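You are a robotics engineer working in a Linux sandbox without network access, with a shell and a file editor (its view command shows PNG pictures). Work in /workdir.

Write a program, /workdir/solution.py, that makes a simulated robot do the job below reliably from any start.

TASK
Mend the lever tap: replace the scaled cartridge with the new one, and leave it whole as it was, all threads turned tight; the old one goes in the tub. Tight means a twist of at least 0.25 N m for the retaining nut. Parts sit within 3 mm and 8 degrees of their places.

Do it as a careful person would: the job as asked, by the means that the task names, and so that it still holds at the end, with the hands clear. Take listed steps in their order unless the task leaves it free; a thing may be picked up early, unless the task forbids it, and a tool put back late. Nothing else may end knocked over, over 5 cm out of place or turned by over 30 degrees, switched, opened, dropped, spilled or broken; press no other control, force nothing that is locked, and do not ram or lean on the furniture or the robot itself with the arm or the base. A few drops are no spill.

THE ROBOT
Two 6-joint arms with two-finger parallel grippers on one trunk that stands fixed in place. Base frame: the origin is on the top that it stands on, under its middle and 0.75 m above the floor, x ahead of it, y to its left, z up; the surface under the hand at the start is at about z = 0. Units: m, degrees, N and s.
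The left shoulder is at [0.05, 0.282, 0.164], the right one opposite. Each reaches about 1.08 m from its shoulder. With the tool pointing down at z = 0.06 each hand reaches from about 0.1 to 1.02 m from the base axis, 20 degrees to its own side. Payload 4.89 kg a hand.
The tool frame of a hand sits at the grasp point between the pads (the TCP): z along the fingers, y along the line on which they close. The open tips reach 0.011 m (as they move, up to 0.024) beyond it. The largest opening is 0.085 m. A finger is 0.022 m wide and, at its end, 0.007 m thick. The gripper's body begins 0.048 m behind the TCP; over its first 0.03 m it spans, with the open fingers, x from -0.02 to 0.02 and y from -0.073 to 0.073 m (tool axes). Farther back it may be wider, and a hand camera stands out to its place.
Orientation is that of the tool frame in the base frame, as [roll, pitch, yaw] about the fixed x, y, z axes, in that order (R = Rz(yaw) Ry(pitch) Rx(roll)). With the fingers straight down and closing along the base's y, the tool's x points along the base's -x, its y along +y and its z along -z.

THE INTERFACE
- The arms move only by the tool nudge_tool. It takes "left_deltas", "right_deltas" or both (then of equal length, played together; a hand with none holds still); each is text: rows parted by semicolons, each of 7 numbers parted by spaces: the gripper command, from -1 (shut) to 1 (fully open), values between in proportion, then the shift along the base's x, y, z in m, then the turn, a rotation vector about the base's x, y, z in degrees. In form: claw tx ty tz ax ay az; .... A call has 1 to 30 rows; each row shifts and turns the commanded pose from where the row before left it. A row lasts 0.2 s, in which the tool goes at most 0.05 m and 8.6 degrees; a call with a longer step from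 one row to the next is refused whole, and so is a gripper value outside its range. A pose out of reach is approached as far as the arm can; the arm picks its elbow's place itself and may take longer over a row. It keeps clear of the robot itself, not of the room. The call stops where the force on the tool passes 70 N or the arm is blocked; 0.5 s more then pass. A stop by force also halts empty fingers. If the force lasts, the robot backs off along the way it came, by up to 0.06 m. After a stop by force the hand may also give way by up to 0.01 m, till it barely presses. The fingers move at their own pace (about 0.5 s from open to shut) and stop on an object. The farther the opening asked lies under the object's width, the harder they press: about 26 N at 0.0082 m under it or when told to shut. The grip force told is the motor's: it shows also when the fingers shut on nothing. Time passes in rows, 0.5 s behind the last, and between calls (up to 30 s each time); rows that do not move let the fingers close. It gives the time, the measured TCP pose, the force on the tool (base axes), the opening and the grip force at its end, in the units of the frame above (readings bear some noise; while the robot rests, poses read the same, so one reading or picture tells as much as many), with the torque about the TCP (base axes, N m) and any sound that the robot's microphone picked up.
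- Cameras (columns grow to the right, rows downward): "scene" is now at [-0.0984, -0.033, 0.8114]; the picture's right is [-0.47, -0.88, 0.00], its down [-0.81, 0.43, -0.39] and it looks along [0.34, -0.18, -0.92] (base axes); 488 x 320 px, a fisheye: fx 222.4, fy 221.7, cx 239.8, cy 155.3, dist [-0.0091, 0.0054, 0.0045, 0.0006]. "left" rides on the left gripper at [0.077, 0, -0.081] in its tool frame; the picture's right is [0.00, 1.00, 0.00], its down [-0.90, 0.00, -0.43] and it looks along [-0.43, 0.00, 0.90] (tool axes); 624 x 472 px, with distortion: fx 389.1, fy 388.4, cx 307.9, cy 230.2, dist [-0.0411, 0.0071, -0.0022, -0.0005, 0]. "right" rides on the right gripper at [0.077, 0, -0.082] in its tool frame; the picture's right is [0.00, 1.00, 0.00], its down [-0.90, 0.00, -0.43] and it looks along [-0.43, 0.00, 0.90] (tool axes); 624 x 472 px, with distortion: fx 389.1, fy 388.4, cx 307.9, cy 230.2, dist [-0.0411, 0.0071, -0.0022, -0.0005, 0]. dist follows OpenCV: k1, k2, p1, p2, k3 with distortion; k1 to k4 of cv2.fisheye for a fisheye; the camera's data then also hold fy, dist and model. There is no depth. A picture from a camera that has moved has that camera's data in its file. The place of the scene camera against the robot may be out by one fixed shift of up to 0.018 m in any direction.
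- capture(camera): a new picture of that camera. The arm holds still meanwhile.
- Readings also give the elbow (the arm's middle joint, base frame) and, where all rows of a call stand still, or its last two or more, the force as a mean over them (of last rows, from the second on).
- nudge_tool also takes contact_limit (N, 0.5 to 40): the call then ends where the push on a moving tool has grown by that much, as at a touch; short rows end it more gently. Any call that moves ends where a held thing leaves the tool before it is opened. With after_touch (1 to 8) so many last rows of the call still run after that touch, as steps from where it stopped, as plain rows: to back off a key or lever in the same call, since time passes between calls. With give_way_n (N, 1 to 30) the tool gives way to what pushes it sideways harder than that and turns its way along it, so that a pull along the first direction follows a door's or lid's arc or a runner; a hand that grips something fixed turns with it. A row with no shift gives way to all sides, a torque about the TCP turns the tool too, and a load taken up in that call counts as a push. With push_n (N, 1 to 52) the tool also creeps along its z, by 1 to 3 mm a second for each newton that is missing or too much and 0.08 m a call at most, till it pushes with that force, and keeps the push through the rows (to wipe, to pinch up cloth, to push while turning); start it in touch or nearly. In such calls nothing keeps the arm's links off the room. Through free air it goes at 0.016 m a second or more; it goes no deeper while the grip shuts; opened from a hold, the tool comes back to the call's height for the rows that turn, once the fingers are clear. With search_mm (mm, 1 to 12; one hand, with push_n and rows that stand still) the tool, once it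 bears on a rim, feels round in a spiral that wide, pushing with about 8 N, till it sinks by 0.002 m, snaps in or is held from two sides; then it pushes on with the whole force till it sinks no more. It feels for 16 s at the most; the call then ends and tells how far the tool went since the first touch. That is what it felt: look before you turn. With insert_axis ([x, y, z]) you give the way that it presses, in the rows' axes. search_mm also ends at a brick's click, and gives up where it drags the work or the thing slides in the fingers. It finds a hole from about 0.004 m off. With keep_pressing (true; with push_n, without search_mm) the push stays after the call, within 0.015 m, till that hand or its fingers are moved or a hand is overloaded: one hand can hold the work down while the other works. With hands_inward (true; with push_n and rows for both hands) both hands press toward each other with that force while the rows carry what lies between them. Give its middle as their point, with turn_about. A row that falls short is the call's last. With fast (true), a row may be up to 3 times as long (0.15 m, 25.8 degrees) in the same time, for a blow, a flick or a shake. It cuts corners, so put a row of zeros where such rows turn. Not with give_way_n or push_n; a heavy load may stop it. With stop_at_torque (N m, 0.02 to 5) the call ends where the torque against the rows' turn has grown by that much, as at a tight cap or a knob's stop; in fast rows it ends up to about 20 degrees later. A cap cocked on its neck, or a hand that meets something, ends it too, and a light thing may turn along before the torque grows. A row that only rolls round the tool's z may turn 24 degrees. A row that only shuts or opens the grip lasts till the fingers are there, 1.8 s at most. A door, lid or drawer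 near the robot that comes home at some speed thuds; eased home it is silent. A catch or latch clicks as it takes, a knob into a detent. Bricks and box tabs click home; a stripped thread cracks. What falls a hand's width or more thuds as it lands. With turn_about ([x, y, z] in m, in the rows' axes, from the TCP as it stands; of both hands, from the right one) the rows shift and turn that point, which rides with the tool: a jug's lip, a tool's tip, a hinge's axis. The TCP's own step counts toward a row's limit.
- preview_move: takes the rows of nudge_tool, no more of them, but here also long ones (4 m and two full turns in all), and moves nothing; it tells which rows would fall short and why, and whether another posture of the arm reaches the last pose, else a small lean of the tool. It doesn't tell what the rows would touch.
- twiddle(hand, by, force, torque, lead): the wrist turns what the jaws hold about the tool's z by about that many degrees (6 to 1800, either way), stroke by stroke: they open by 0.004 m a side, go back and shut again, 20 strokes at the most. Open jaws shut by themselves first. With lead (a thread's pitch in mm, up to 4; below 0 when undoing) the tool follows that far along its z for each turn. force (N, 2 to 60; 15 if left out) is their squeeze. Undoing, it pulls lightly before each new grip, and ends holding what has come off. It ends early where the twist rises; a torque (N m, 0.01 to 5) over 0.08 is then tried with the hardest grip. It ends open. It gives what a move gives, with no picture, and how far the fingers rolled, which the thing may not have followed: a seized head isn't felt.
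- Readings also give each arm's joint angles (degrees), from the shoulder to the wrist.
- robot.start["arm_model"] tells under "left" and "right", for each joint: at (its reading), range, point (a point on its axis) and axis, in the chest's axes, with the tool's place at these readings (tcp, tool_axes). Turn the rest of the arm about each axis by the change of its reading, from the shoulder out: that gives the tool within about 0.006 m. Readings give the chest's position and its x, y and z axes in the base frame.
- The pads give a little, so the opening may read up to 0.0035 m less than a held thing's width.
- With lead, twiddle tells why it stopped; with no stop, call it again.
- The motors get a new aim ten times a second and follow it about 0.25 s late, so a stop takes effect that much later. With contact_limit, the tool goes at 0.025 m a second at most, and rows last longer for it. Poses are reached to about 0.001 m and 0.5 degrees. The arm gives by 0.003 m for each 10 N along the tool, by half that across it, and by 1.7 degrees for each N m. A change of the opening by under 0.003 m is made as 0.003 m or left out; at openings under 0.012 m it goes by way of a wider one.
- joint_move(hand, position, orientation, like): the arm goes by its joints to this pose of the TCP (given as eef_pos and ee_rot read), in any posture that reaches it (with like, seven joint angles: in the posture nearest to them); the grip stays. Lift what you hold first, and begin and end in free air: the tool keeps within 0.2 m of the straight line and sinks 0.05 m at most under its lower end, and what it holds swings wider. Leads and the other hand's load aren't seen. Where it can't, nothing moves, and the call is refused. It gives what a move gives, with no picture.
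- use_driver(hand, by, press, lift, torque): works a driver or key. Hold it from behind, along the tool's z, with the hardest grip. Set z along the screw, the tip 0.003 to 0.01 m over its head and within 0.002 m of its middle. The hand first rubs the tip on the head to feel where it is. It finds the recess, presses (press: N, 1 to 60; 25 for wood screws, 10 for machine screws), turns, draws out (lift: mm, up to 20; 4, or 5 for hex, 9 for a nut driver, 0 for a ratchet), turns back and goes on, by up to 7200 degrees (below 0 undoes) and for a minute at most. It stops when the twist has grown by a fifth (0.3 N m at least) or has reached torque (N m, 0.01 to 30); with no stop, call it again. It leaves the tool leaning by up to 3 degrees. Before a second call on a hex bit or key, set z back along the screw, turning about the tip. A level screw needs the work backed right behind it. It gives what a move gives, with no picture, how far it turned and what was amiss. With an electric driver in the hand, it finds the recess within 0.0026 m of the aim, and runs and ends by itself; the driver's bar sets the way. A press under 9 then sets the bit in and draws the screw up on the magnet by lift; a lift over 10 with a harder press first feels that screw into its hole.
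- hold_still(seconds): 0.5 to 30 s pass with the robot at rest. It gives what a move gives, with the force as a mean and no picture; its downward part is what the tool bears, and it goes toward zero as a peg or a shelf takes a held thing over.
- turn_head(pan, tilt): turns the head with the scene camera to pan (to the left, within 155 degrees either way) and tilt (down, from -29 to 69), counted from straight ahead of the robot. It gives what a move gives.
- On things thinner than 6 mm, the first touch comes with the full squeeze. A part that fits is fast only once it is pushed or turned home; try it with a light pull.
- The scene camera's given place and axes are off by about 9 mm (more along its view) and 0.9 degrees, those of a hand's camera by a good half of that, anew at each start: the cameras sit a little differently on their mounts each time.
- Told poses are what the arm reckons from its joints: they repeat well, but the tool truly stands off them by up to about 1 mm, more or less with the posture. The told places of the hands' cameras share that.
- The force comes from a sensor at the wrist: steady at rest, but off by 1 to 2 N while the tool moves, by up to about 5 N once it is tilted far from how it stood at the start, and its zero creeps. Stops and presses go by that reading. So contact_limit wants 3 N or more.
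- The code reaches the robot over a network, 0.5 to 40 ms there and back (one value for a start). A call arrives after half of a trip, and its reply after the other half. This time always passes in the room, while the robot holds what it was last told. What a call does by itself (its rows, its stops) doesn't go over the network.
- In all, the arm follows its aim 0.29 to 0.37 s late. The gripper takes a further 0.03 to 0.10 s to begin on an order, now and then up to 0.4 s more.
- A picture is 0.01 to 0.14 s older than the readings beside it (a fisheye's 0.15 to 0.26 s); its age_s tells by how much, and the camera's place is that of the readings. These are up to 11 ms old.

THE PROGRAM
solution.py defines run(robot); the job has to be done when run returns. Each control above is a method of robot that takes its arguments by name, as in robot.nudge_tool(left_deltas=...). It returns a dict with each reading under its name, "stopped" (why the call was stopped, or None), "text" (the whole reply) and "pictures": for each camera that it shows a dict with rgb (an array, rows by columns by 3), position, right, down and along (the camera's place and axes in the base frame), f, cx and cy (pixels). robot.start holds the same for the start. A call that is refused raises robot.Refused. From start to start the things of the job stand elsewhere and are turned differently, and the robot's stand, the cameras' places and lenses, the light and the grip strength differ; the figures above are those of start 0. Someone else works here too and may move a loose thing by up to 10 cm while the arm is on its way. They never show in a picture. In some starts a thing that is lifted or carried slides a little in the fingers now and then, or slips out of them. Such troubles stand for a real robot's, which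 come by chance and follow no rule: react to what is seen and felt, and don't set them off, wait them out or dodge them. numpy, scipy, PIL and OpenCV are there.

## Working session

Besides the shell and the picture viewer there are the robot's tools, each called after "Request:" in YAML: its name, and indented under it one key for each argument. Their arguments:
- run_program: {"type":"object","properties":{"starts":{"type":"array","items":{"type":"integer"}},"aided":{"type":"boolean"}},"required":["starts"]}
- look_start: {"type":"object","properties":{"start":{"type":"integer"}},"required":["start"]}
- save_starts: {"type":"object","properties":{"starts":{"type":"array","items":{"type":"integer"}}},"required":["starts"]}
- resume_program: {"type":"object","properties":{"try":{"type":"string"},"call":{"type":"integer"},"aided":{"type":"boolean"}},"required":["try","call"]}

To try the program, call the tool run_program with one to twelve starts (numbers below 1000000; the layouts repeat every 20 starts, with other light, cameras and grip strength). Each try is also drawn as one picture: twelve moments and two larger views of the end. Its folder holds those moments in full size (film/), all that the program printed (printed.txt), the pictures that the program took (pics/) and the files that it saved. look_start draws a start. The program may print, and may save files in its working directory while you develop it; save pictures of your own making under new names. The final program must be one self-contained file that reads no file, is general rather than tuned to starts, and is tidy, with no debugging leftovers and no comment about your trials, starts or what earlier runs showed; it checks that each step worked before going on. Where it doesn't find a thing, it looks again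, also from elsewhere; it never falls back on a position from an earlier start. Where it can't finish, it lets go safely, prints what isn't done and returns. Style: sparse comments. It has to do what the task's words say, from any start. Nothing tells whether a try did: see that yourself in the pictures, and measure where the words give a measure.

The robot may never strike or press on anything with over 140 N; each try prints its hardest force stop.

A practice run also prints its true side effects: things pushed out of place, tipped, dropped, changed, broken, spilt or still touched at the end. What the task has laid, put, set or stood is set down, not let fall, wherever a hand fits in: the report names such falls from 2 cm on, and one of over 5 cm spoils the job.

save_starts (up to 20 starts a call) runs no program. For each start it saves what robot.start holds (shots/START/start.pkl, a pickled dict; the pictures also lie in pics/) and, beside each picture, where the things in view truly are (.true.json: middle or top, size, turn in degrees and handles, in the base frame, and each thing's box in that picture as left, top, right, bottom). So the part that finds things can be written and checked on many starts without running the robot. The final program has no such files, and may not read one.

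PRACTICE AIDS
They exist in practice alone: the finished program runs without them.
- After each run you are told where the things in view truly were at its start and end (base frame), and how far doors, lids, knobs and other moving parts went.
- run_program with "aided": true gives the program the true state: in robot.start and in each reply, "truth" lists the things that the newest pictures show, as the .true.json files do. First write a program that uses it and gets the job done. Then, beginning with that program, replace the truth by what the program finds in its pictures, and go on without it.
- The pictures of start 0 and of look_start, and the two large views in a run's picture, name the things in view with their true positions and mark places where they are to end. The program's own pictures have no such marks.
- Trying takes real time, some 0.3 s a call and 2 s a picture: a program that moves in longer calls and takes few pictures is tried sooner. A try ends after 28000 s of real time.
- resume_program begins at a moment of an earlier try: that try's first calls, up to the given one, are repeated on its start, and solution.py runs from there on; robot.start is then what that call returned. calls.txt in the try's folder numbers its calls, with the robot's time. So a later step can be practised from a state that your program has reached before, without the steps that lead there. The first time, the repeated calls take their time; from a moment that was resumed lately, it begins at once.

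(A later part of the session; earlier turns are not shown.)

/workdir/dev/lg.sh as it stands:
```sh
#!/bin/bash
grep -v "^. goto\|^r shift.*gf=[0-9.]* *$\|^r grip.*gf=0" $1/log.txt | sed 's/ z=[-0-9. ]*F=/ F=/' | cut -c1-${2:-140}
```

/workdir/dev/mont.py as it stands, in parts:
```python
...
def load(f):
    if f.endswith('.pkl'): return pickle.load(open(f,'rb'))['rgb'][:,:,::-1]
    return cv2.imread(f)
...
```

Request:
run_program:
  starts: [4,6,8,11,13,15,17,25]
  aided: true

```text
start 4: the program ran to its end; ended at 463 s after 360 calls; force stops 0; side effects: none; picture: runs/015_start4/film.png
truly, at the start (base frame, m): new cartridge middle [0.177, 0.197, 0.041], turned -1.0 degrees; shroud middle [0.26, 0.02, 0.094], turned -90.0 degrees; tap lever middle [0.229, 0.02, 0.124], turned -90.0 degrees; scrap tray top [0.22, -0.145, 0.009], turned -90.0 degrees; dry dropping middle [0.503, 0.297, 0.386], turned -90.0 degrees; bottle seat middle [0.613, 0.396, 0.353], turned -92.0 degrees; blue cold water paddle middle [0.45, 0.348, 0.2], turned to -0.0 degrees (shut 0.0, open 20.0); water dispenser middle [0.59, 0.397, 0.193], turned -92.0 degrees; red hot water paddle middle [0.454, 0.451, 0.2], turned to -0.0 degrees (shut 0.0, open 20.0); leaflet middle [0.573, -0.223, 0.133], turned -95.0 degrees; drip tray grille middle [0.482, 0.401, 0.028], turned -92.0 degrees; grey and yellow cloth middle [0.573, 0.123, 0.011], its own corners [[0.491, 0.19, 0.003], [0.442, 0.195, 0.003], [0.55, 0.228, 0.003], [0.482, 0.155, 0.008]], 32% lying open; drip tray middle [0.482, 0.401, 0.019], turned -92.0 degrees
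truly, at the end (base frame, m): shroud middle [0.26, 0.02, 0.095], turned -90.0 degrees; tap lever middle [0.229, 0.02, 0.125], turned -90.0 degrees; scaled cartridge middle [0.226, -0.12, 0.045], turned -90.0 degrees; scrap tray top [0.22, -0.145, 0.009], turned -90.0 degrees; lever tap middle [0.236, 0.021, 0.048], turned -93.0 degrees; lever tap kit board middle [0.285, 0.02, 0.003], turned -90.0 degrees; tub middle [0.22, -0.145, 0.02], turned -90.0 degrees; dry dropping middle [0.503, 0.297, 0.386], turned -90.0 degrees; blue cold water paddle middle [0.45, 0.348, 0.2], turned to -0.0 degrees (shut 0.0, open 20.0); grey and yellow cloth middle [0.573, 0.123, 0.011], its own corners [[0.491, 0.19, 0.003], [0.442, 0.195, 0.003], [0.55, 0.228, 0.003], [0.482, 0.155, 0.008]], 32% lying open; leaflet middle [0.573, -0.223, 0.133], turned -95.0 degrees
truly, parts that move: blue cold water paddle turns from 0 (shut) to 20 (open) degrees: -0 at the start, -0 to -0 on the way, -0 at the end; red hot water paddle turns from 0 (shut) to 20 (open) degrees: -0 at the start, -0 to -0 on the way, -0 at the end; left window handle turns from 0 (shut) to 90 (open) degrees: 0 at the start, 0 to 0 on the way, 0 at the end

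start 6: the program ran to its end; ended at 450 s after 344 calls; force stops 0; side effects: none; picture: runs/015_start6/film.png
truly, at the start (base frame, m): new cartridge middle [0.136, 0.17, 0.041], turned 124.0 degrees; shroud middle [0.21, 0.02, 0.094], turned -90.0 degrees; tap lever middle [0.179, 0.02, 0.124], turned -90.0 degrees; scrap tray top [0.17, -0.145, 0.009], turned -90.0 degrees; blue cold water paddle middle [0.4, 0.348, 0.2], turned to -0.0 degrees (shut 0.0, open 20.0); red hot water paddle middle [0.404, 0.451, 0.2], turned to -0.0 degrees (shut 0.0, open 20.0); water dispenser middle [0.54, 0.397, 0.193], turned -92.0 degrees; leaflet middle [0.527, -0.238, 0.133], turned -88.0 degrees; lever tap middle [0.185, 0.02, 0.048], turned -90.0 degrees; grey and yellow cloth middle [0.523, 0.123, 0.011], its own corners [[0.441, 0.19, 0.003], [0.392, 0.195, 0.003], [0.5, 0.228, 0.003], [0.432, 0.155, 0.008]], 32% lying open; drip tray grille middle [0.432, 0.402, 0.028], turned -92.0 degrees; lever tap kit board middle [0.235, 0.02, 0.003], turned -90.0 degrees; drip tray middle [0.432, 0.402, 0.019], turned -92.0 degrees
truly, at the end (base frame, m): shroud middle [0.209, 0.019, 0.094], turned -90.0 degrees; tap lever middle [0.179, 0.019, 0.124], turned -90.0 degrees; scaled cartridge middle [0.176, -0.12, 0.045], turned -90.0 degrees; scrap tray top [0.17, -0.144, 0.009], turned -90.0 degrees; lever tap middle [0.185, 0.016, 0.048], turned -84.0 degrees; lever tap kit board middle [0.235, 0.021, 0.003], turned -90.0 degrees; tub middle [0.17, -0.144, 0.02], turned -90.0 degrees; blue cold water paddle middle [0.4, 0.348, 0.2], turned to -0.0 degrees (shut 0.0, open 20.0); grey and yellow cloth middle [0.523, 0.123, 0.011], its own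 corners [[0.441, 0.19, 0.003], [0.392, 0.195, 0.003], [0.5, 0.228, 0.003], [0.432, 0.155, 0.008]], 32% lying open; leaflet middle [0.527, -0.238, 0.133], turned -88.0 degrees
truly, parts that move: blue cold water paddle turns from 0 (shut) to 20 (open) degrees: -0 at the start, -0 to -0 on the way, -0 at the end; red hot water paddle turns from 0 (shut) to 20 (open) degrees: -0 at the start, -0 to -0 on the way, -0 at the end; left window handle turns from 0 (shut) to 90 (open) degrees: 0 at the start, 0 to 0 on the way, 0 at the end; right window handle turns from 0 (shut) to 90 (open) degrees: 0 at the start, 0 to 0 on the way, 0 at the end

start 8: the program ran to its end; ended at 468 s after 360 calls; force stops 0; side effects: none; picture: runs/015_start8/film.png
truly, at the start (base frame, m): new cartridge middle [0.262, 0.184, 0.041], turned -46.0 degrees; shroud middle [0.26, 0.02, 0.094], turned -90.0 degrees; tap lever middle [0.229, 0.02, 0.124], turned -90.0 degrees; scrap tray top [0.22, -0.145, 0.009], turned -90.0 degrees; blue cold water paddle middle [0.45, 0.348, 0.2], turned to -0.0 degrees (shut 0.0, open 20.0); red hot water paddle middle [0.454, 0.451, 0.2], turned to -0.0 degrees (shut 0.0, open 20.0); water dispenser middle [0.59, 0.397, 0.193], turned -92.0 degrees; leaflet middle [0.573, -0.258, 0.133], turned -85.0 degrees; drip tray grille middle [0.482, 0.401, 0.028], turned -92.0 degrees; drip tray middle [0.482, 0.401, 0.019], turned -92.0 degrees; grey and yellow cloth middle [0.573, 0.123, 0.011], its own corners [[0.491, 0.19, 0.003], [0.442, 0.195, 0.003], [0.55, 0.228, 0.003], [0.482, 0.155, 0.008]], 32% lying open; lever tap middle [0.236, 0.02, 0.048], turned -90.0 degrees; lever tap kit board middle [0.285, 0.02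, 0.003], turned -90.0 degrees
truly, at the end (base frame, m): shroud middle [0.26, 0.021, 0.094], turned -90.0 degrees; tap lever middle [0.23, 0.021, 0.124], turned -90.0 degrees; scaled cartridge middle [0.225, -0.12, 0.045], turned -90.0 degrees; scrap tray top [0.22, -0.144, 0.009], turned -90.0 degrees; lever tap middle [0.236, 0.021, 0.048], turned -91.0 degrees; lever tap kit board middle [0.285, 0.021, 0.003], turned -90.0 degrees; tub middle [0.22, -0.144, 0.02], turned -90.0 degrees; blue cold water paddle middle [0.45, 0.348, 0.2], turned to -0.0 degrees (shut 0.0, open 20.0); grey and yellow cloth middle [0.573, 0.123, 0.011], its own corners [[0.491, 0.19, 0.003], [0.442, 0.195, 0.003], [0.55, 0.228, 0.003], [0.482, 0.155, 0.008]], 32% lying open
truly, parts that move: blue cold water paddle turns from 0 (shut) to 20 (open) degrees: -0 at the start, -0 to -0 on the way, -0 at the end; red hot water paddle turns from 0 (shut) to 20 (open) degrees: -0 at the start, -0 to -0 on the way, -0 at the end; left window handle turns from 0 (shut) to 90 (open) degrees: 0 at the start, 0 to 0 on the way, 0 at the end

start 11: the program ran to its end; ended at 464 s after 378 calls; force stops 0; side effects: none; picture: runs/015_start11/film.png
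truly, at the start (base frame, m): new cartridge middle [0.258, 0.123, 0.041], turned -17.0 degrees; shroud middle [0.26, -0.03, 0.094], turned -90.0 degrees; tap lever middle [0.229, -0.03, 0.124], turned -90.0 degrees; scrap tray top [0.22, -0.195, 0.009], turned -90.0 degrees; dry dropping middle [0.503, 0.247, 0.386], turned -90.0 degrees; bottle seat middle [0.613, 0.346, 0.353], turned -92.0 degrees; blue cold water paddle middle [0.45, 0.298, 0.2], turned to -0.0 degrees (shut 0.0, open 20.0); leaflet middle [0.597, -0.286, 0.133], turned -86.0 degrees; red hot water paddle middle [0.454, 0.401, 0.2], turned to -0.0 degrees (shut 0.0, open 20.0); water dispenser middle [0.59, 0.347, 0.193], turned -92.0 degrees; grey and yellow cloth middle [0.573, 0.073, 0.011], its own corners [[0.491, 0.14, 0.003], [0.442, 0.145, 0.003], [0.55, 0.178, 0.003], [0.482, 0.105, 0.008]], 32% lying open; drip tray grille middle [0.482, 0.351, 0.028], turned -92.0 degrees
truly, at the end (base frame, m): shroud middle [0.26, -0.029, 0.095], turned -90.0 degrees; tap lever middle [0.23, -0.029, 0.125], turned -90.0 degrees; scaled cartridge middle [0.227, -0.17, 0.045], turned -90.0 degrees; scrap tray top [0.221, -0.195, 0.009], turned -90.0 degrees; lever tap middle [0.236, -0.031, 0.048], turned -86.0 degrees; lever tap kit board middle [0.286, -0.03, 0.003], turned -90.0 degrees; tub middle [0.221, -0.195, 0.02], turned -90.0 degrees; dry dropping middle [0.503, 0.247, 0.386], turned -90.0 degrees; blue cold water paddle middle [0.45, 0.298, 0.2], turned to -0.0 degrees (shut 0.0, open 20.0); grey and yellow cloth middle [0.573, 0.073, 0.011], its own corners [[0.491, 0.14, 0.003], [0.442, 0.145, 0.003], [0.55, 0.178, 0.003], [0.482, 0.105, 0.008]], 32% lying open
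truly, parts that move: blue cold water paddle turns from 0 (shut) to 20 (open) degrees: -0 at the start, -0 to -0 on the way, -0 at the end; red hot water paddle turns from 0 (shut) to 20 (open) degrees: -0 at the start, -0 to -0 on the way, -0 at the end

start 13: the program ran to its end; ended at 460 s after 364 calls; force stops 0; side effects: none; picture: runs/015_start13/film.png
truly, at the start (base frame, m): new cartridge middle [0.273, 0.16, 0.041], turned -109.0 degrees; shroud middle [0.26, 0.02, 0.094], turned -90.0 degrees; tap lever middle [0.229, 0.02, 0.124], turned -90.0 degrees; scrap tray top [0.22, -0.145, 0.009], turned -90.0 degrees; dry dropping middle [0.502, 0.297, 0.386], turned -90.0 degrees; bottle seat middle [0.613, 0.396, 0.353], turned -92.0 degrees; blue cold water paddle middle [0.45, 0.348, 0.2], turned to -0.0 degrees (shut 0.0, open 20.0); leaflet middle [0.558, -0.203, 0.133], turned -95.0 degrees; water dispenser middle [0.59, 0.397, 0.193], turned -92.0 degrees; red hot water paddle middle [0.454, 0.451, 0.2], turned to -0.0 degrees (shut 0.0, open 20.0); grey and yellow cloth middle [0.573, 0.123, 0.011], its own corners [[0.491, 0.19, 0.003], [0.442, 0.195, 0.003], [0.55, 0.228, 0.003], [0.482, 0.155, 0.008]], 32% lying open; drip tray grille middle [0.482, 0.402, 0.028], turned -92.0 degrees; drip tray middle [0.482, 0.402, 0.019], turned -92.0 degrees
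truly, at the end (base frame, m): shroud middle [0.261, 0.019, 0.094], turned -90.0 degrees; tap lever middle [0.23, 0.019, 0.124], turned -90.0 degrees; scaled cartridge middle [0.225, -0.12, 0.045], turned -90.0 degrees; scrap tray top [0.22, -0.145, 0.009], turned -90.0 degrees; lever tap middle [0.236, 0.019, 0.048], turned -90.0 degrees; lever tap kit board middle [0.285, 0.02, 0.003], turned -90.0 degrees; tub middle [0.22, -0.145, 0.02], turned -90.0 degrees; dry dropping middle [0.502, 0.297, 0.386], turned -90.0 degrees; blue cold water paddle middle [0.45, 0.348, 0.2], turned to -0.0 degrees (shut 0.0, open 20.0); leaflet middle [0.558, -0.203, 0.133], turned -95.0 degrees; grey and yellow cloth middle [0.573, 0.123, 0.011], its own corners [[0.491, 0.19, 0.003], [0.442, 0.195, 0.003], [0.55, 0.228, 0.003], [0.482, 0.155, 0.008]], 32% lying open
truly, parts that move: blue cold water paddle turns from 0 (shut) to 20 (open) degrees: -0 at the start, -0 to -0 on the way, -0 at the end; red hot water paddle turns from 0 (shut) to 20 (open) degrees: -0 at the start, -0 to -0 on the way, -0 at the end; left window handle turns from 0 (shut) to 90 (open) degrees: 0 at the start, 0 to 0 on the way, 0 at the end

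start 15: the program ran to its end; ended at 477 s after 384 calls; force stops 0; side effects: none; picture: runs/015_start15/film.png
truly, at the start (base frame, m): new cartridge middle [0.187, 0.159, 0.041], turned -177.0 degrees; shroud middle [0.26, 0.02, 0.094], turned -90.0 degrees; tap lever middle [0.229, 0.02, 0.124], turned -90.0 degrees; scrap tray top [0.22, -0.145, 0.009], turned -90.0 degrees; blue cold water paddle middle [0.45, 0.348, 0.2], turned to -0.0 degrees (shut 0.0, open 20.0); bottle seat middle [0.613, 0.396, 0.353], turned -92.0 degrees; red hot water paddle middle [0.454, 0.451, 0.2], turned to -0.0 degrees (shut 0.0, open 20.0); water dispenser middle [0.59, 0.397, 0.193], turned -92.0 degrees; leaflet middle [0.537, -0.314, 0.133], turned -91.0 degrees; grey and yellow cloth middle [0.573, 0.123, 0.011], its own corners [[0.491, 0.19, 0.003], [0.442, 0.195, 0.003], [0.55, 0.228, 0.003], [0.482, 0.155, 0.008]], 32% lying open; drip tray grille middle [0.482, 0.401, 0.028], turned -92.0 degrees; drip tray middle [0.482, 0.401, 0.019], turned -92.0 degrees; lever tap middle [0.236, 0.02, 0.048], turned -90.0 degrees; lever tap kit board middle [0.285, 0.02, 0.003], turned -90.0 degrees
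truly, at the end (base frame, m): shroud middle [0.26, 0.021, 0.095], turned -90.0 degrees; tap lever middle [0.229, 0.021, 0.125], turned -90.0 degrees; scaled cartridge middle [0.227, -0.12, 0.045], turned -90.0 degrees; scrap tray top [0.22, -0.145, 0.009], turned -90.0 degrees; lever tap middle [0.235, 0.021, 0.048], turned -91.0 degrees; lever tap kit board middle [0.285, 0.02, 0.003], turned -90.0 degrees; tub middle [0.22, -0.145, 0.02], turned -90.0 degrees; blue cold water paddle middle [0.45, 0.348, 0.2], turned to -0.0 degrees (shut 0.0, open 20.0); grey and yellow cloth middle [0.573, 0.123, 0.011], its own corners [[0.491, 0.19, 0.003], [0.442, 0.195, 0.003], [0.55, 0.228, 0.003], [0.482, 0.155, 0.008]], 32% lying open
truly, parts that move: blue cold water paddle turns from 0 (shut) to 20 (open) degrees: -0 at the start, -0 to -0 on the way, -0 at the end; red hot water paddle turns from 0 (shut) to 20 (open) degrees: -0 at the start, -0 to -0 on the way, -0 at the end

start 17: the program ran to its end; ended at 509 s after 385 calls; force stops 0; side effects: none; picture: runs/015_start17/film.png
truly, at the start (base frame, m): new cartridge middle [0.192, 0.248, 0.041], turned -42.0 degrees; shroud middle [0.21, 0.07, 0.094], turned -90.0 degrees; tap lever middle [0.179, 0.07, 0.124], turned -90.0 degrees; scrap tray top [0.17, -0.095, 0.009], turned -90.0 degrees; blue cold water paddle middle [0.4, 0.398, 0.2], turned to -0.0 degrees (shut 0.0, open 20.0); bottle seat middle [0.563, 0.446, 0.353], turned -92.0 degrees; red hot water paddle middle [0.404, 0.501, 0.2], turned to -0.0 degrees (shut 0.0, open 20.0); water dispenser middle [0.54, 0.447, 0.193], turned -92.0 degrees; leaflet middle [0.539, -0.169, 0.133], turned -93.0 degrees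; drip tray grille middle [0.432, 0.452, 0.028], turned -92.0 degrees; drip tray middle [0.432, 0.452, 0.019], turned -92.0 degrees; lever tap middle [0.185, 0.07, 0.048], turned -90.0 degrees; lever tap kit board middle [0.235, 0.07, 0.003], turned -90.0 degrees; grey and yellow cloth middle [0.523, 0.173, 0.011], its own corners [[0.441, 0.24, 0.003], [0.392, 0.245, 0.003], [0.5, 0.278, 0.003], [0.432, 0.205, 0.008]], 32% lying open; tub middle [0.17, -0.095, 0.02], turned -90.0 degrees
truly, at the end (base frame, m): shroud middle [0.211, 0.069, 0.094], turned -90.0 degrees; tap lever middle [0.18, 0.07, 0.124], turned -90.0 degrees; scaled cartridge middle [0.178, -0.07, 0.045], turned -89.0 degrees; scrap tray top [0.17, -0.095, 0.009], turned -90.0 degrees; lever tap middle [0.186, 0.067, 0.048], turned -83.0 degrees; lever tap kit board middle [0.235, 0.07, 0.003], turned -90.0 degrees; tub middle [0.17, -0.095, 0.02], turned -90.0 degrees; blue cold water paddle middle [0.4, 0.398, 0.2], turned to -0.0 degrees (shut 0.0, open 20.0); grey and yellow cloth middle [0.523, 0.173, 0.011], its own corners [[0.441, 0.24, 0.003], [0.392, 0.245, 0.003], [0.5, 0.278, 0.003], [0.432, 0.205, 0.008]], 32% lying open; leaflet middle [0.539, -0.169, 0.133], turned -93.0 degrees
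truly, parts that move: blue cold water paddle turns from 0 (shut) to 20 (open) degrees: -0 at the start, -0 to -0 on the way, -0 at the end; red hot water paddle turns from 0 (shut) to 20 (open) degrees: -0 at the start, -0 to -0 on the way, -0 at the end; left window handle turns from 0 (shut) to 90 (open) degrees: 0 at the start, 0 to 0 on the way, 0 at the end; right window handle turns from 0 (shut) to 90 (open) degrees: 0 at the start, 0 to 0 on the way, 0 at the end; left window turns from 0 (shut) to 35 (open) degrees: 0 at the start, 0 to 0 on the way, 0 at the end

start 25: the program ran to its end; ended at 191 s after 156 calls; force stops 0; side effects: mix old was dropped, not set down; picture: runs/015_start25/film.png
truly, at the start (base frame, m): new cartridge middle [0.17, 0.249, 0.041], turned -173.0 degrees; shroud middle [0.26, 0.12, 0.094], turned -90.0 degrees; tap lever middle [0.23, 0.12, 0.124], turned -90.0 degrees; scrap tray top [0.22, -0.045, 0.009], turned -90.0 degrees; blue cold water paddle middle [0.45, 0.448, 0.2], turned to -0.0 degrees (shut 0.0, open 20.0); red hot water paddle middle [0.454, 0.551, 0.2], turned to -0.0 degrees (shut 0.0, open 20.0); bottle seat middle [0.613, 0.496, 0.353], turned -92.0 degrees; water dispenser middle [0.59, 0.497, 0.193], turned -92.0 degrees; leaflet middle [0.559, -0.087, 0.133], turned -100.0 degrees; drip tray grille middle [0.482, 0.501, 0.028], turned -92.0 degrees; drip tray middle [0.482, 0.501, 0.019], turned -92.0 degrees; grey and yellow cloth middle [0.573, 0.223, 0.011], its own corners [[0.491, 0.29, 0.003], [0.442, 0.295, 0.003], [0.55, 0.328, 0.003], [0.482, 0.255, 0.008]], 32% lying open; lever tap middle [0.236, 0.12, 0.048], turned -90.0 degrees; lever tap kit board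 middle [0.285, 0.12, 0.003], turned -90.0 degrees
truly, at the end (base frame, m): new cartridge middle [0.17, 0.248, 0.041], turned -173.0 degrees; retaining nut middle [0.359, 0.234, 0.017], turned 147.0 degrees; shroud middle [0.378, -0.02, 0.02], turned -90.0 degrees; tap lever middle [0.344, -0.126, 0.02], turned -90.0 degrees; scaled cartridge middle [0.247, 0.032, 0.025], turned 87.0 degrees; scrap tray top [0.22, -0.046, 0.009], turned -90.0 degrees; tub middle [0.22, -0.046, 0.02], turned -90.0 degrees; lever tap middle [0.236, 0.119, 0.048], turned -90.0 degrees; lever tap kit board middle [0.285, 0.12, 0.003], turned -90.0 degrees; leaflet middle [0.559, -0.087, 0.133], turned -100.0 degrees; grey and yellow cloth middle [0.573, 0.223, 0.011], its own corners [[0.491, 0.29, 0.003], [0.442, 0.295, 0.003], [0.55, 0.328, 0.003], [0.482, 0.255, 0.008]], 32% lying open
truly, parts that move: blue cold water paddle turns from 0 (shut) to 20 (open) degrees: -0 at the start, -0 to -0 on the way, -0 at the end; red hot water paddle turns from 0 (shut) to 20 (open) degrees: -0 at the start, -0 to -0 on the way, -0 at the end; left window handle turns from 0 (shut) to 90 (open) degrees: 0 at the start, 0 to 0 on the way, 0 at the end
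ABORT dropped scaled cartridge
```

```bash
cd /workdir; for s in 4 6 8 11 13 15 17 25; do tail -n 1 runs/015_start$s/log.txt | grep -o "w=[0-9]*"; done; ls -l --time-style=full-iso runs/015*/log.txt | awk '{print $7,$9}'; grep -H "SLIP\|MOVED\|leant\|out of reach" runs/015*/log.txt | cut -c1-200; tail -n 9 runs/015_start25/log.txt | cut -c1-220; grep -m1 -A0 "rows\|preview" runs/015_start4/log.txt | cut -c1-700
```

```text
w=1109
w=0
w=1070
w=0
w=1061
w=
w=1144
w=1
w=1061
w=
w=1220
w=
w=1259
w=
18:04:24.514038677 runs/015_start11/log.txt
18:03:03.426722360 runs/015_start13/log.txt
18:05:03.948399106 runs/015_start15/log.txt
18:06:19.599116967 runs/015_start17/log.txt
17:51:52.079731095 runs/015_start25/log.txt
18:03:13.214767607 runs/015_start4/log.txt
18:02:33.371982121 runs/015_start6/log.txt
18:03:02.526334954 runs/015_start8/log.txt
runs/015_start17/log.txt:r goto w=167 t=77.9 p=212.2 68.2 127.4 yaw=-117.9 z=-0.3 0.1 F=0.5 0.4 0.2 T=-0.07 0.08 0.03 gap=74.8 gf=0.1 ['right hand out of reach, approached as far as the arm can: row 2
runs/015_start17/log.txt:r goto w=206 t=97.8 p=213.0 67.3 124.4 yaw=-118.0 z=-0.5 0.4 F=0.5 0.1 -0.3 T=-0.02 0.07 0.01 gap=62.0 gf=0.0 ['right hand out of reach, approached as far as the arm can: row 
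runs/015_start17/log.txt:r goto w=229 t=108.5 p=213.3 68.1 122.7 yaw=-118.0 z=-0.6 0.3 F=0.5 0.3 -0.3 T=-0.02 0.07 0.02 gap=62.0 gf=0.0 ['right hand out of reach, approached as far as the arm can: row
runs/015_start17/log.txt:r goto w=258 t=120.5 p=213.5 68.2 117.4 yaw=-118.3 z=-0.5 0.4 F=0.8 0.1 -0.3 T=-0.01 0.13 0.02 gap=61.6 gf=0.0 ['right hand out of reach, approached as far as the arm can: row
runs/015_start17/log.txt:r goto w=283 t=131.4 p=214.0 67.3 117.7 yaw=-118.1 z=-0.4 0.5 F=0.5 -0.3 -0.5 T=0.04 0.09 0.00 gap=62.0 gf=0.0 ['right hand out of reach, approached as far as the arm can: row
runs/015_start17/log.txt:r goto w=314 t=144.8 p=214.0 67.8 118.5 yaw=-118.2 z=-0.6 0.3 F=0.5 -0.1 -0.7 T=0.02 0.08 0.00 gap=62.0 gf=0.1 ['right hand out of reach, approached as far as the arm can: row
runs/015_start17/log.txt:SLIP retaining nut lifted drop=0.0094 tilt=0 gap=0.0508
runs/015_start17/log.txt:SLIP retaining nut carried drop=0.0095 tilt=0 gap=0.0508
runs/015_start25/log.txt:r goto w=171 t=75.6 p=261.4 119.9 127.6 yaw=-119.5 z=-0.3 0.1 F=-0.2 0.3 0.0 T=-0.04 -0.04 0.00 gap=75.3 gf=0.2 ['right hand out of reach, approached as far as the arm can: ro
runs/015_start25/log.txt:r goto w=289 t=130.0 p=261.2 118.9 112.2 yaw=-119.3 z=-0.2 0.1 F=0.1 0.4 -0.2 T=-0.07 0.01 -0.01 gap=62.4 gf=0.1 ['right hand out of reach, approached as far as the arm can: r
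runs/015_start25/log.txt:SLIP scaled cartridge lifted drop=0.0147 tilt=1 gap=0.0101
runs/015_start25/log.txt:SLIP scaled cartridge carried drop=0.0498 tilt=83 gap=0.0
runs/015_start8/log.txt:SLIP shroud carried drop=0.0065 tilt=0 gap=0.0568
r grip w=419 t=187.2 p=260.2 120.4 130.3 yaw=-0.1 z=0.0 0.3 F=0.4 -0.5 -0.1 T=0.01 0.04 0.01 gap=10.1 gf=33.3  
   # grip scaled cartridge: rel=[ -1.2  -1.4 -41.3] [0.259, 0.119, 0.089] yaw=-90.0 tilt=0
r lift w=423 t=188.8 p=260.0 120.0 181.2 yaw=-0.1 z=0.0 0.3 F=0.2 0.1 -1.0 T=-0.01 0.01 -0.03 gap=10.1 gf=33.6  
   # lifted scaled cartridge: rel=[ -1.   -1.  -56.2] [0.259, 0.119, 0.125] yaw=-90.0 tilt=1
SLIP scaled cartridge lifted drop=0.0147 tilt=1 gap=0.0101
r goto w=427 t=189.9 p=260.0 50.7 181.4 yaw=-0.1 z=0.0 0.6 F=0.3 0.2 -0.2 T=-0.03 0.03 -0.02 gap=0.0 gf=27.4 ['STOP  the held thing left the tool; t']
r goto w=429 t=191.1 p=227.6 -19.9 124.3 yaw=-0.1 z=0.1 0.7 F=0.5 0.1 0.0 T=-0.02 0.07 0.00 gap=0.0 gf=27.2  
   # carried scaled cartridge: rel=[ 19.4  51.9 -99.3] [0.247, 0.032, 0.025] yaw=87.0 tilt=83
SLIP scaled cartridge carried drop=0.0498 tilt=83 gap=0.0
```

```bash
cd /workdir; for s in 4 6 8 11 13 15 17; do echo "== $s"; grep "TEST\|# inserted\|# searched\|^r search\|^r yaws" runs/015_start$s/log.txt | sed 's/rel=\[[^]]*\]//; s/r search w.*F=/ search F=/; s/T=.*gf=[0-9.]*//; s/   # inserted [a-z ]*:/ I/; s/   # searched [a-z ]*:/ S/; s/ tilt=/ t/' | tr '\n' ' ' | sed 's/TEST/\nTEST/g' | cut -c1-330; echo; done | sed "s/\['the tool felt//; s/0\.0/.0/g" | cut -c1-260
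```

```text
== 4

TEST new cartridge off=.001 dir=299 dyaw=0  I  [0.259, .02, .089] yaw=-9.0 t0 
TEST thrust ring off=.003 dir=183 dyaw=0  I  [0.258, .02, 0.108] yaw=-9.0 t0  search F=.0 -0.2 1.2  ['the right tool went since the first touch: [.0015, -.0011, -.008]', 'STOP  it sank and bears again, or is ']  S  [0.259, .019, 0.1] yaw=-9.0 t3 
TEST retaining nut off=.002 dir=223 dyaw=0  I  [0.259, .019, 0.103] yaw=144.0 t0 
TEST shroud off=.0015 dir=46 dyaw=0  I  [0.262, .021, 0.12] yaw=-9.0 t0  search F=-0.6 -0.3 1.0  ['the right tool went since the first touch: [-.0021, -.0018, -.0244]', 'STOP  it sank and bears again, or is ']  S  [0.26, .019, .095] yaw=-9.0 t0 
TEST tap lever off=.003 dir=68 dyaw=0  I  [0.231, .023, 0.14] yaw=-9.0 t0  search F=-0.1 -0.5 0.9  ['the right tool went since the first touch: [-.0008, -.0033, -.0144]', 'STOP  it sank and bears again, or is ']  S  [0.23, .02, 0.125] yaw=-9.0 t0 

== 6

TEST new cartridge off=.001 dir=36 dyaw=0  I  [0.209, .02, 0.124] yaw=-9.0 t1  search F=-0.8 -0.7 0.3  ['the right tool went since the first touch: [-.0002, .001, .0001]', 'STOP  it sank and bears again, or is ']  S  [0.209, .02, .089] yaw=-89.0 t1 
TEST thrust ring off=.003 dir=261 dyaw=0  I  [0.211, .017, 0.108] yaw=-9.0 t1  search F=-0.4 0.3 0.7  ['the right tool went since the first touch: [.0, .0017, -.0078]', 'STOP  it sank and bears again, or is ']  S  [0.21, .019, 0.1] yaw=-9.0 t0 
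TEST retaining nut off=.001 dir=321 dyaw=0  I  [0.21, .02, .099] yaw=144.0 t0 
TEST shroud off=.003 dir=170 dyaw=0  I  [0.208, .021, 0.12] yaw=-9.0 t1  search F=-1.0 -0.7 1.1  ['the right tool went since the first touch: [.0012, -.0024, -.0248]', 'STOP  it sank and bears again, or is ']  S  [0.209, .019, .095] yaw=-9.0 t0 
TEST tap lever off=.001 dir=71 dyaw=0  I  [0.179, .021, 0.14] yaw=-9.0 t0  search F=-1.0 -0.7 1.0  ['the right tool went since the first touch: [-.0009, -.0024, -.0139]', 'STOP  it sank and bears again, or is ']  S  [0.178, .019, 0.125] yaw=-9.0 t0 

== 8

TEST new cartridge off=.003 dir=174 dyaw=4  I  [0.257, .02, 0.124] yaw=-87.0 t0  search F=0.7 -0.4 0.3  ['the right tool went since the first touch: [.0012, .0001, -.0266]', 'STOP  it sank and bears again, or is ']  S  [0.257, .02, .089] yaw=-87.0 t0 
TEST thrust ring off=.002 dir=135 dyaw=0  I  [0.259, .021, 0.105] yaw=-9.0 t1  search F=1.1 -1.7 0.1  ['the right tool went since the first touch: [.0, .0002, .0001]', 'STOP  it sank and bears again, or is ']  S  [0.259, .021, 0.1] yaw=-9.0 t1 
TEST retaining nut off=.002 dir=280 dyaw=0  I  [0.26, .019, 0.102] yaw=149.0 t1 
TEST shroud off=.001 dir=320 dyaw=0  I  [0.262, .02, 0.12] yaw=-9.0 t0  search F=-0.1 -1.4 -0.4  ['the right tool went since the first touch: [-.0021, -.0001, -.0245]', 'STOP  it sank and bears again, or is ']  S  [0.26, .02, .095] yaw=-9.0 t0 
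TEST tap lever off=.001 dir=79 dyaw=0  I  [0.23, .021, 0.138] yaw=-9.0 t0  search F=-0.8 -1.1 -0.3  ['the right tool went since the first touch: [-.0002, -.0004, -.0119]', 'STOP  it sank and bears again, or is ']  S  [0.23, .021, 0.125] yaw=-9.0 t0 

== 11

TEST new cartridge off=.003 dir=161 dyaw=-6  I  [0.256, -.029, 0.125] yaw=-96.0 t1  search F=0.5 .0 0.3  ['the right tool went since the first touch: [.0028, -.0018, -.0364]', 'STOP  it sank and bears again, or is ']  S  [0.258, -.03, .089] yaw=-96.0 t1 
TEST thrust ring off=.0015 dir=321 dyaw=0  I  [0.261, -.031, 0.106] yaw=-9.0 t1  search F=0.8 -0.6 0.6  ['the right tool went since the first touch: [-.0026, .0009, .0001]', 'STOP  it sank and bears again, or is ']  S  [0.259, -.029, 0.1] yaw=-91.0 t1 
TEST retaining nut off=.0015 dir=209 dyaw=0  I  [0.26, -.03, .099] yaw=143.0 t0 
TEST shroud off=.001 dir=34 dyaw=0  I  [0.261, -.029, 0.12] yaw=-9.0 t0  search F=-0.7 -1.2 0.9  ['the right tool went since the first touch: [-.001, -.0004, -.0239]', 'STOP  it sank and bears again, or is ']  S  [0.26, -.03, .095] yaw=-9.0 t0 
TEST tap lever off=.002 dir=2 dyaw=0  I  [0.231, -.03, 0.138] yaw=-9.0 t0  search F=-1.0 -0.6 1.1  ['the right tool went since the first touch: [-.001, .0, -.012]', 'STOP  it sank and bears again, or is ']  S  [0.23, -.03, 0.126] yaw=-9.0 t0 

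== 13

TEST new cartridge off=.002 dir=292 dyaw=4  I  [0.259, .019, 0.124] yaw=-86.0 t0  search F=0.6 0.1 0.5  ['the right tool went since the first touch: [-.002, -.0001, .0001]', 'STOP  it sank and bears again, or is ']  S  [0.258, .019, .089] yaw=-87.0 t1 
TEST thrust ring off=.003 dir=359 dyaw=0  I  [0.263, .02, 0.107] yaw=-9.0 t3  search F=-0.6 -0.7 0.6  ['the right tool went since the first touch: [-.0015, .0006, -.0069]', 'STOP  it sank and bears again, or is ']  S  [0.261, .02, 0.1] yaw=-9.0 t3 
TEST retaining nut off=.0015 dir=4 dyaw=0  I  [0.261, .02, 0.101] yaw=144.0 t0 
TEST shroud off=.002 dir=267 dyaw=0  I  [0.261, .019, .095] yaw=-9.0 t0 
TEST tap lever off=.001 dir=163 dyaw=0  I  [0.229, .02, 0.138] yaw=-9.0 t1  search F=0.8 -0.5 0.9  ['the right tool went since the first touch: [.0014, -.0006, -.0128]', 'STOP  it sank and bears again, or is ']  S  [0.23, .019, 0.125] yaw=-9.0 t1 

== 15

TEST new cartridge off=.003 dir=53 dyaw=-6  I  [0.259, .022, 0.126] yaw=-96.0 t0  search F=.0 0.5 1.5  ['the right tool went since the first touch: [-.0008, -.0022, -.0371]', 'STOP  it sank and bears again, or is ']  S  [0.259, .02, .089] yaw=-94.0 t1 
TEST thrust ring off=.003 dir=201 dyaw=0  I  [0.259, .019, 0.106] yaw=-9.0 t1  search F=.0 0.5 1.4  ['the right tool went since the first touch: [.0005, .0004, -.0061]', 'STOP  it sank and bears again, or is ']  S  [0.259, .02, 0.1] yaw=-9.0 t1 
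TEST retaining nut off=.002 dir=179 dyaw=0  I  [0.258, .021, 0.103] yaw=143.0 t3 
TEST shroud off=.002 dir=88 dyaw=0  I  [0.261, .022, 0.12] yaw=-91.0 t0  search F=1.0 -0.1 1.2  ['the right tool went since the first touch: [-.001, -.002, -.0246]', 'STOP  it sank and bears again, or is ']  S  [0.26, .02, .095] yaw=-91.0 t0 
TEST tap lever off=.0015 dir=190 dyaw=0  I  [0.229, .02, 0.138] yaw=-9.0 t0  search F=0.8 0.2 5.6  ['the right tool went since the first touch: [.0002, .0005, -.0001]']  S  [0.229, .021, 0.125] yaw=-9.0 t0 

== 17

TEST new cartridge off=.001 dir=257 dyaw=4  I  [0.209, .069, 0.125] yaw=-86.0 t0  search F=0.8 .0 0.3  ['the right tool went since the first touch: [.0006, .0001, -.0353]', 'STOP  it sank and bears again, or is ']  S  [0.21, .069, .089] yaw=-86.0 t0 
TEST thrust ring off=.002 dir=284 dyaw=0  I  [0.211, .068, 0.105] yaw=-9.0 t1  search F=-2.2 6.0 6.5  ['the right tool went since the first touch: [.0025, -.0011, .0002]']  S  [0.213, .067, 0.1] yaw=-89.0 t1 
TEST retaining nut off=.003 dir=28 dyaw=0  I  [0.213, .071, 0.112] yaw=102.0 t1  search F=0.5 -0.7 -0.4  ['the right tool went since the first touch: [-.0011, -.0026, -.0036]', 'STOP  it sank and bears again, or is ']  S  [0.212, .069, .099] yaw=102.0 t0 
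TEST shroud off=.001 dir=51 dyaw=0  I  [0.21, .071, 0.12] yaw=-91.0 t1  search F=0.6 -1.0 0.9  ['the right tool went since the first touch: [.0004, -.0018, -.0247]', 'STOP  it sank and bears again, or is ']  S  [0.211, .069, .095] yaw=-91.0 t0 
TEST tap lever off=.001 dir=294 dyaw=0  I  [0.181, .069, 0.125] yaw=-9.0 t0 
```

```bash
cd /workdir; for s in 6 11; do echo "== $s"; awk '/hover retaining/{f=1} /lifted retaining/{exit} f' runs/015_start$s/log.txt | grep -v "^r shift\|gf=0\.[0-9]" | sed 's/ w=[0-9]* t=[0-9.]*//; s/ gf=[0-9.]*//' | cut -c1-150; done; python3 - <<'E'
import pickle,glob
for s in (4,6,8,11,13,15,17):
    o=[]
    for f in sorted(glob.glob(f'runs/015_start{s}/0*.pkl')):
        t=pickle.load(open(f,'rb'))['truth']
        t=t['things'] if isinstance(t,dict) else t
        k=[x for x in t if x['name']=='lever tap']
        if k:
            v=(k[0]['yaw'],)
            if not o or o[-1][1]!=v: o.append((f.split('/')[-1][:12],v))
    print(s,o)
E
```

```text
== 6
   # hover retaining nut: rel=[ -0.1   0.2 -57.6] [0.21, 0.02, 0.093] yaw=-90.0 tilt=0
r grip p=209.6 20.1 106.1 yaw=-120.0 z=0.1 0.1 F=-1.9 0.4 2.6 T=0.04 0.15 -0.17 gap=50.7  
r undo p=209.6 20.1 106.1 yaw=-117.3 z=0.0 0.1 F=-0.8 -0.2 1.6 T=-0.12 -0.15 -0.21 gap=50.7  
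r undo p=209.6 20.1 106.1 yaw=-114.0 z=0.0 -0.0 F=-0.6 0.9 -0.1 T=0.04 -0.09 0.06 gap=50.3  
r undo p=209.6 20.1 106.1 yaw=-111.0 z=0.1 -0.0 F=-0.5 0.3 0.0 T=0.17 0.02 0.13 gap=50.3  
r undo p=209.6 20.1 106.1 yaw=-107.7 z=0.1 -0.0 F=-0.2 -0.7 1.0 T=-0.10 -0.16 -0.16 gap=50.3  
r undo p=209.7 20.1 106.1 yaw=-105.0 z=0.1 0.1 F=-0.7 0.5 -0.1 T=-0.32 -0.59 -0.01 gap=50.3  
r roll p=209.6 20.2 107.1 yaw=-179.8 z=-0.1 -0.0 F=-0.6 0.0 -4.0 T=0.14 0.00 0.01 gap=50.3  
r grip p=209.7 19.5 107.3 yaw=-119.7 z=-0.2 0.1 F=-1.9 1.5 0.4 T=-0.23 -0.40 0.03 gap=50.7  
r roll p=209.1 20.1 108.7 yaw=-179.6 z=-0.1 0.3 F=-3.0 3.0 -2.0 T=0.01 -0.09 -0.03 gap=50.7  
r grip p=209.6 19.9 108.2 yaw=-120.2 z=0.4 -0.3 F=-0.7 0.1 -0.6 T=-0.03 -0.09 -0.01 gap=50.7  
r roll p=209.4 20.4 109.4 yaw=179.7 z=-0.1 -0.2 F=0.4 0.7 -4.3 T=-0.04 -0.02 -0.01 gap=50.3  
r grip p=209.8 20.2 110.1 yaw=-119.9 z=-0.1 -0.3 F=0.2 0.1 0.6 T=-0.11 -0.13 0.02 gap=50.3  
r roll p=209.7 20.4 111.3 yaw=179.7 z=-0.3 0.0 F=0.1 -0.1 -3.5 T=-0.01 -0.02 -0.02 gap=50.3  
r grip p=209.8 20.0 111.1 yaw=-119.8 z=-0.1 0.2 F=-0.8 0.1 0.2 T=0.01 -0.06 0.01 gap=50.7  
r roll p=209.7 20.0 112.7 yaw=-179.9 z=-0.0 0.2 F=-0.2 0.0 -1.6 T=-0.01 -0.04 0.00 gap=50.7  
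r pull p=210.6 20.1 116.2 yaw=-179.9 z=-0.0 0.2 F=-0.5 0.4 -1.5 T=-0.05 -0.07 0.01 gap=50.7  
   # free: rel=[  0.4  -0.1 -13.2] [0.211, 0.02, 0.103] yaw=-36.0 tilt=0
r lift p=209.9 19.8 158.7 yaw=-179.9 z=-0.0 0.2 F=-0.4 -0.1 -1.7 T=0.01 -0.06 0.00 gap=50.7  
== 11
   # hover retaining nut: rel=[  0.1  -0.4 -57.3] [0.26, -0.03, 0.093] yaw=-90.0 tilt=0
r grip p=260.4 -29.4 106.0 yaw=-119.9 z=0.2 -0.2 F=1.3 0.7 0.4 T=0.07 0.04 0.18 gap=50.8  
r undo p=260.3 -29.6 106.0 yaw=-117.6 z=0.2 -0.2 F=-0.6 0.0 -0.1 T=-0.19 -0.19 -0.14 gap=50.8  
r undo p=260.1 -29.9 106.0 yaw=-114.2 z=0.1 -0.2 F=-0.6 -0.1 -0.1 T=-0.11 -0.18 -0.03 gap=50.4  
r undo p=259.8 -30.6 106.1 yaw=-111.2 z=0.0 -0.2 F=0.1 -2.9 0.1 T=-0.16 -0.11 -0.09 gap=50.0  
r undo p=259.9 -30.5 106.1 yaw=-108.1 z=0.0 -0.3 F=-1.1 -3.8 0.8 T=0.12 0.49 -0.19 gap=50.0  
r undo p=260.0 -30.4 106.1 yaw=-105.1 z=-0.0 -0.4 F=-2.3 -2.5 0.0 T=-0.06 -0.12 0.17 gap=50.0  
r roll p=259.8 -30.1 107.1 yaw=-179.8 z=-0.2 -0.1 F=-3.0 2.1 -3.1 T=0.03 0.10 -0.04 gap=50.0  
r grip p=259.9 -30.3 107.4 yaw=-120.0 z=0.5 0.1 F=2.7 -1.8 0.0 T=-0.01 -0.12 0.01 gap=50.8  
r roll p=259.7 -29.9 108.7 yaw=180.0 z=0.1 -0.2 F=0.7 0.0 -3.9 T=-0.06 0.08 -0.01 gap=50.8  
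r grip p=260.3 -29.9 108.6 yaw=-119.8 z=0.0 -0.0 F=2.3 -1.0 1.1 T=0.01 0.00 -0.01 gap=50.8  
r roll p=260.3 -29.8 110.0 yaw=180.0 z=0.0 -0.0 F=1.0 -0.3 -3.0 T=0.02 0.12 -0.01 gap=50.8  
r grip p=260.2 -29.7 110.0 yaw=-119.9 z=0.1 0.0 F=0.6 0.5 0.0 T=-0.03 0.03 0.00 gap=50.0  
r roll p=260.1 -30.0 110.9 yaw=-179.9 z=0.1 -0.1 F=0.0 0.3 -4.2 T=-0.01 -0.05 -0.01 gap=50.0  
r grip p=260.4 -29.2 110.8 yaw=-119.5 z=0.4 -0.3 F=2.2 -1.5 1.1 T=-0.05 -0.06 -0.01 gap=50.8  
r roll p=260.3 -29.7 113.1 yaw=-179.8 z=0.1 -0.4 F=0.9 0.1 -1.5 T=-0.05 0.04 0.00 gap=50.8  
r pull p=260.2 -29.9 116.0 yaw=-179.9 z=0.1 -0.4 F=-0.4 -0.1 -1.6 T=0.00 -0.06 0.00 gap=50.8  
   # free: rel=[ -0.2  -0.1 -12. ] [0.26, -0.03, 0.104] yaw=-37.0 tilt=0
r lift p=260.2 -29.8 158.8 yaw=-179.9 z=0.1 -0.4 F=0.1 0.3 -1.4 T=-0.06 0.01 -0.01 gap=50.8  
4 [('001_over.pkl', (-90.0,)), ('063_screwed.', (-92.0,)), ('068_tighten.', (-93.0,))]
6 [('001_over.pkl', (-90.0,)), ('059_screwed.', (-87.0,)), ('063_screwed.', (-84.0,))]
8 [('001_over.pkl', (-90.0,)), ('066_tighten.', (-91.0,))]
11 [('001_over.pkl', (-90.0,)), ('059_screwed.', (-86.0,))]
13 [('001_over.pkl', (-90.0,))]
15 [('001_over.pkl', (-90.0,)), ('074_tighten.', (-91.0,))]
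17 [('001_over.pkl', (-90.0,)), ('060_screwed.', (-83.0,))]
```

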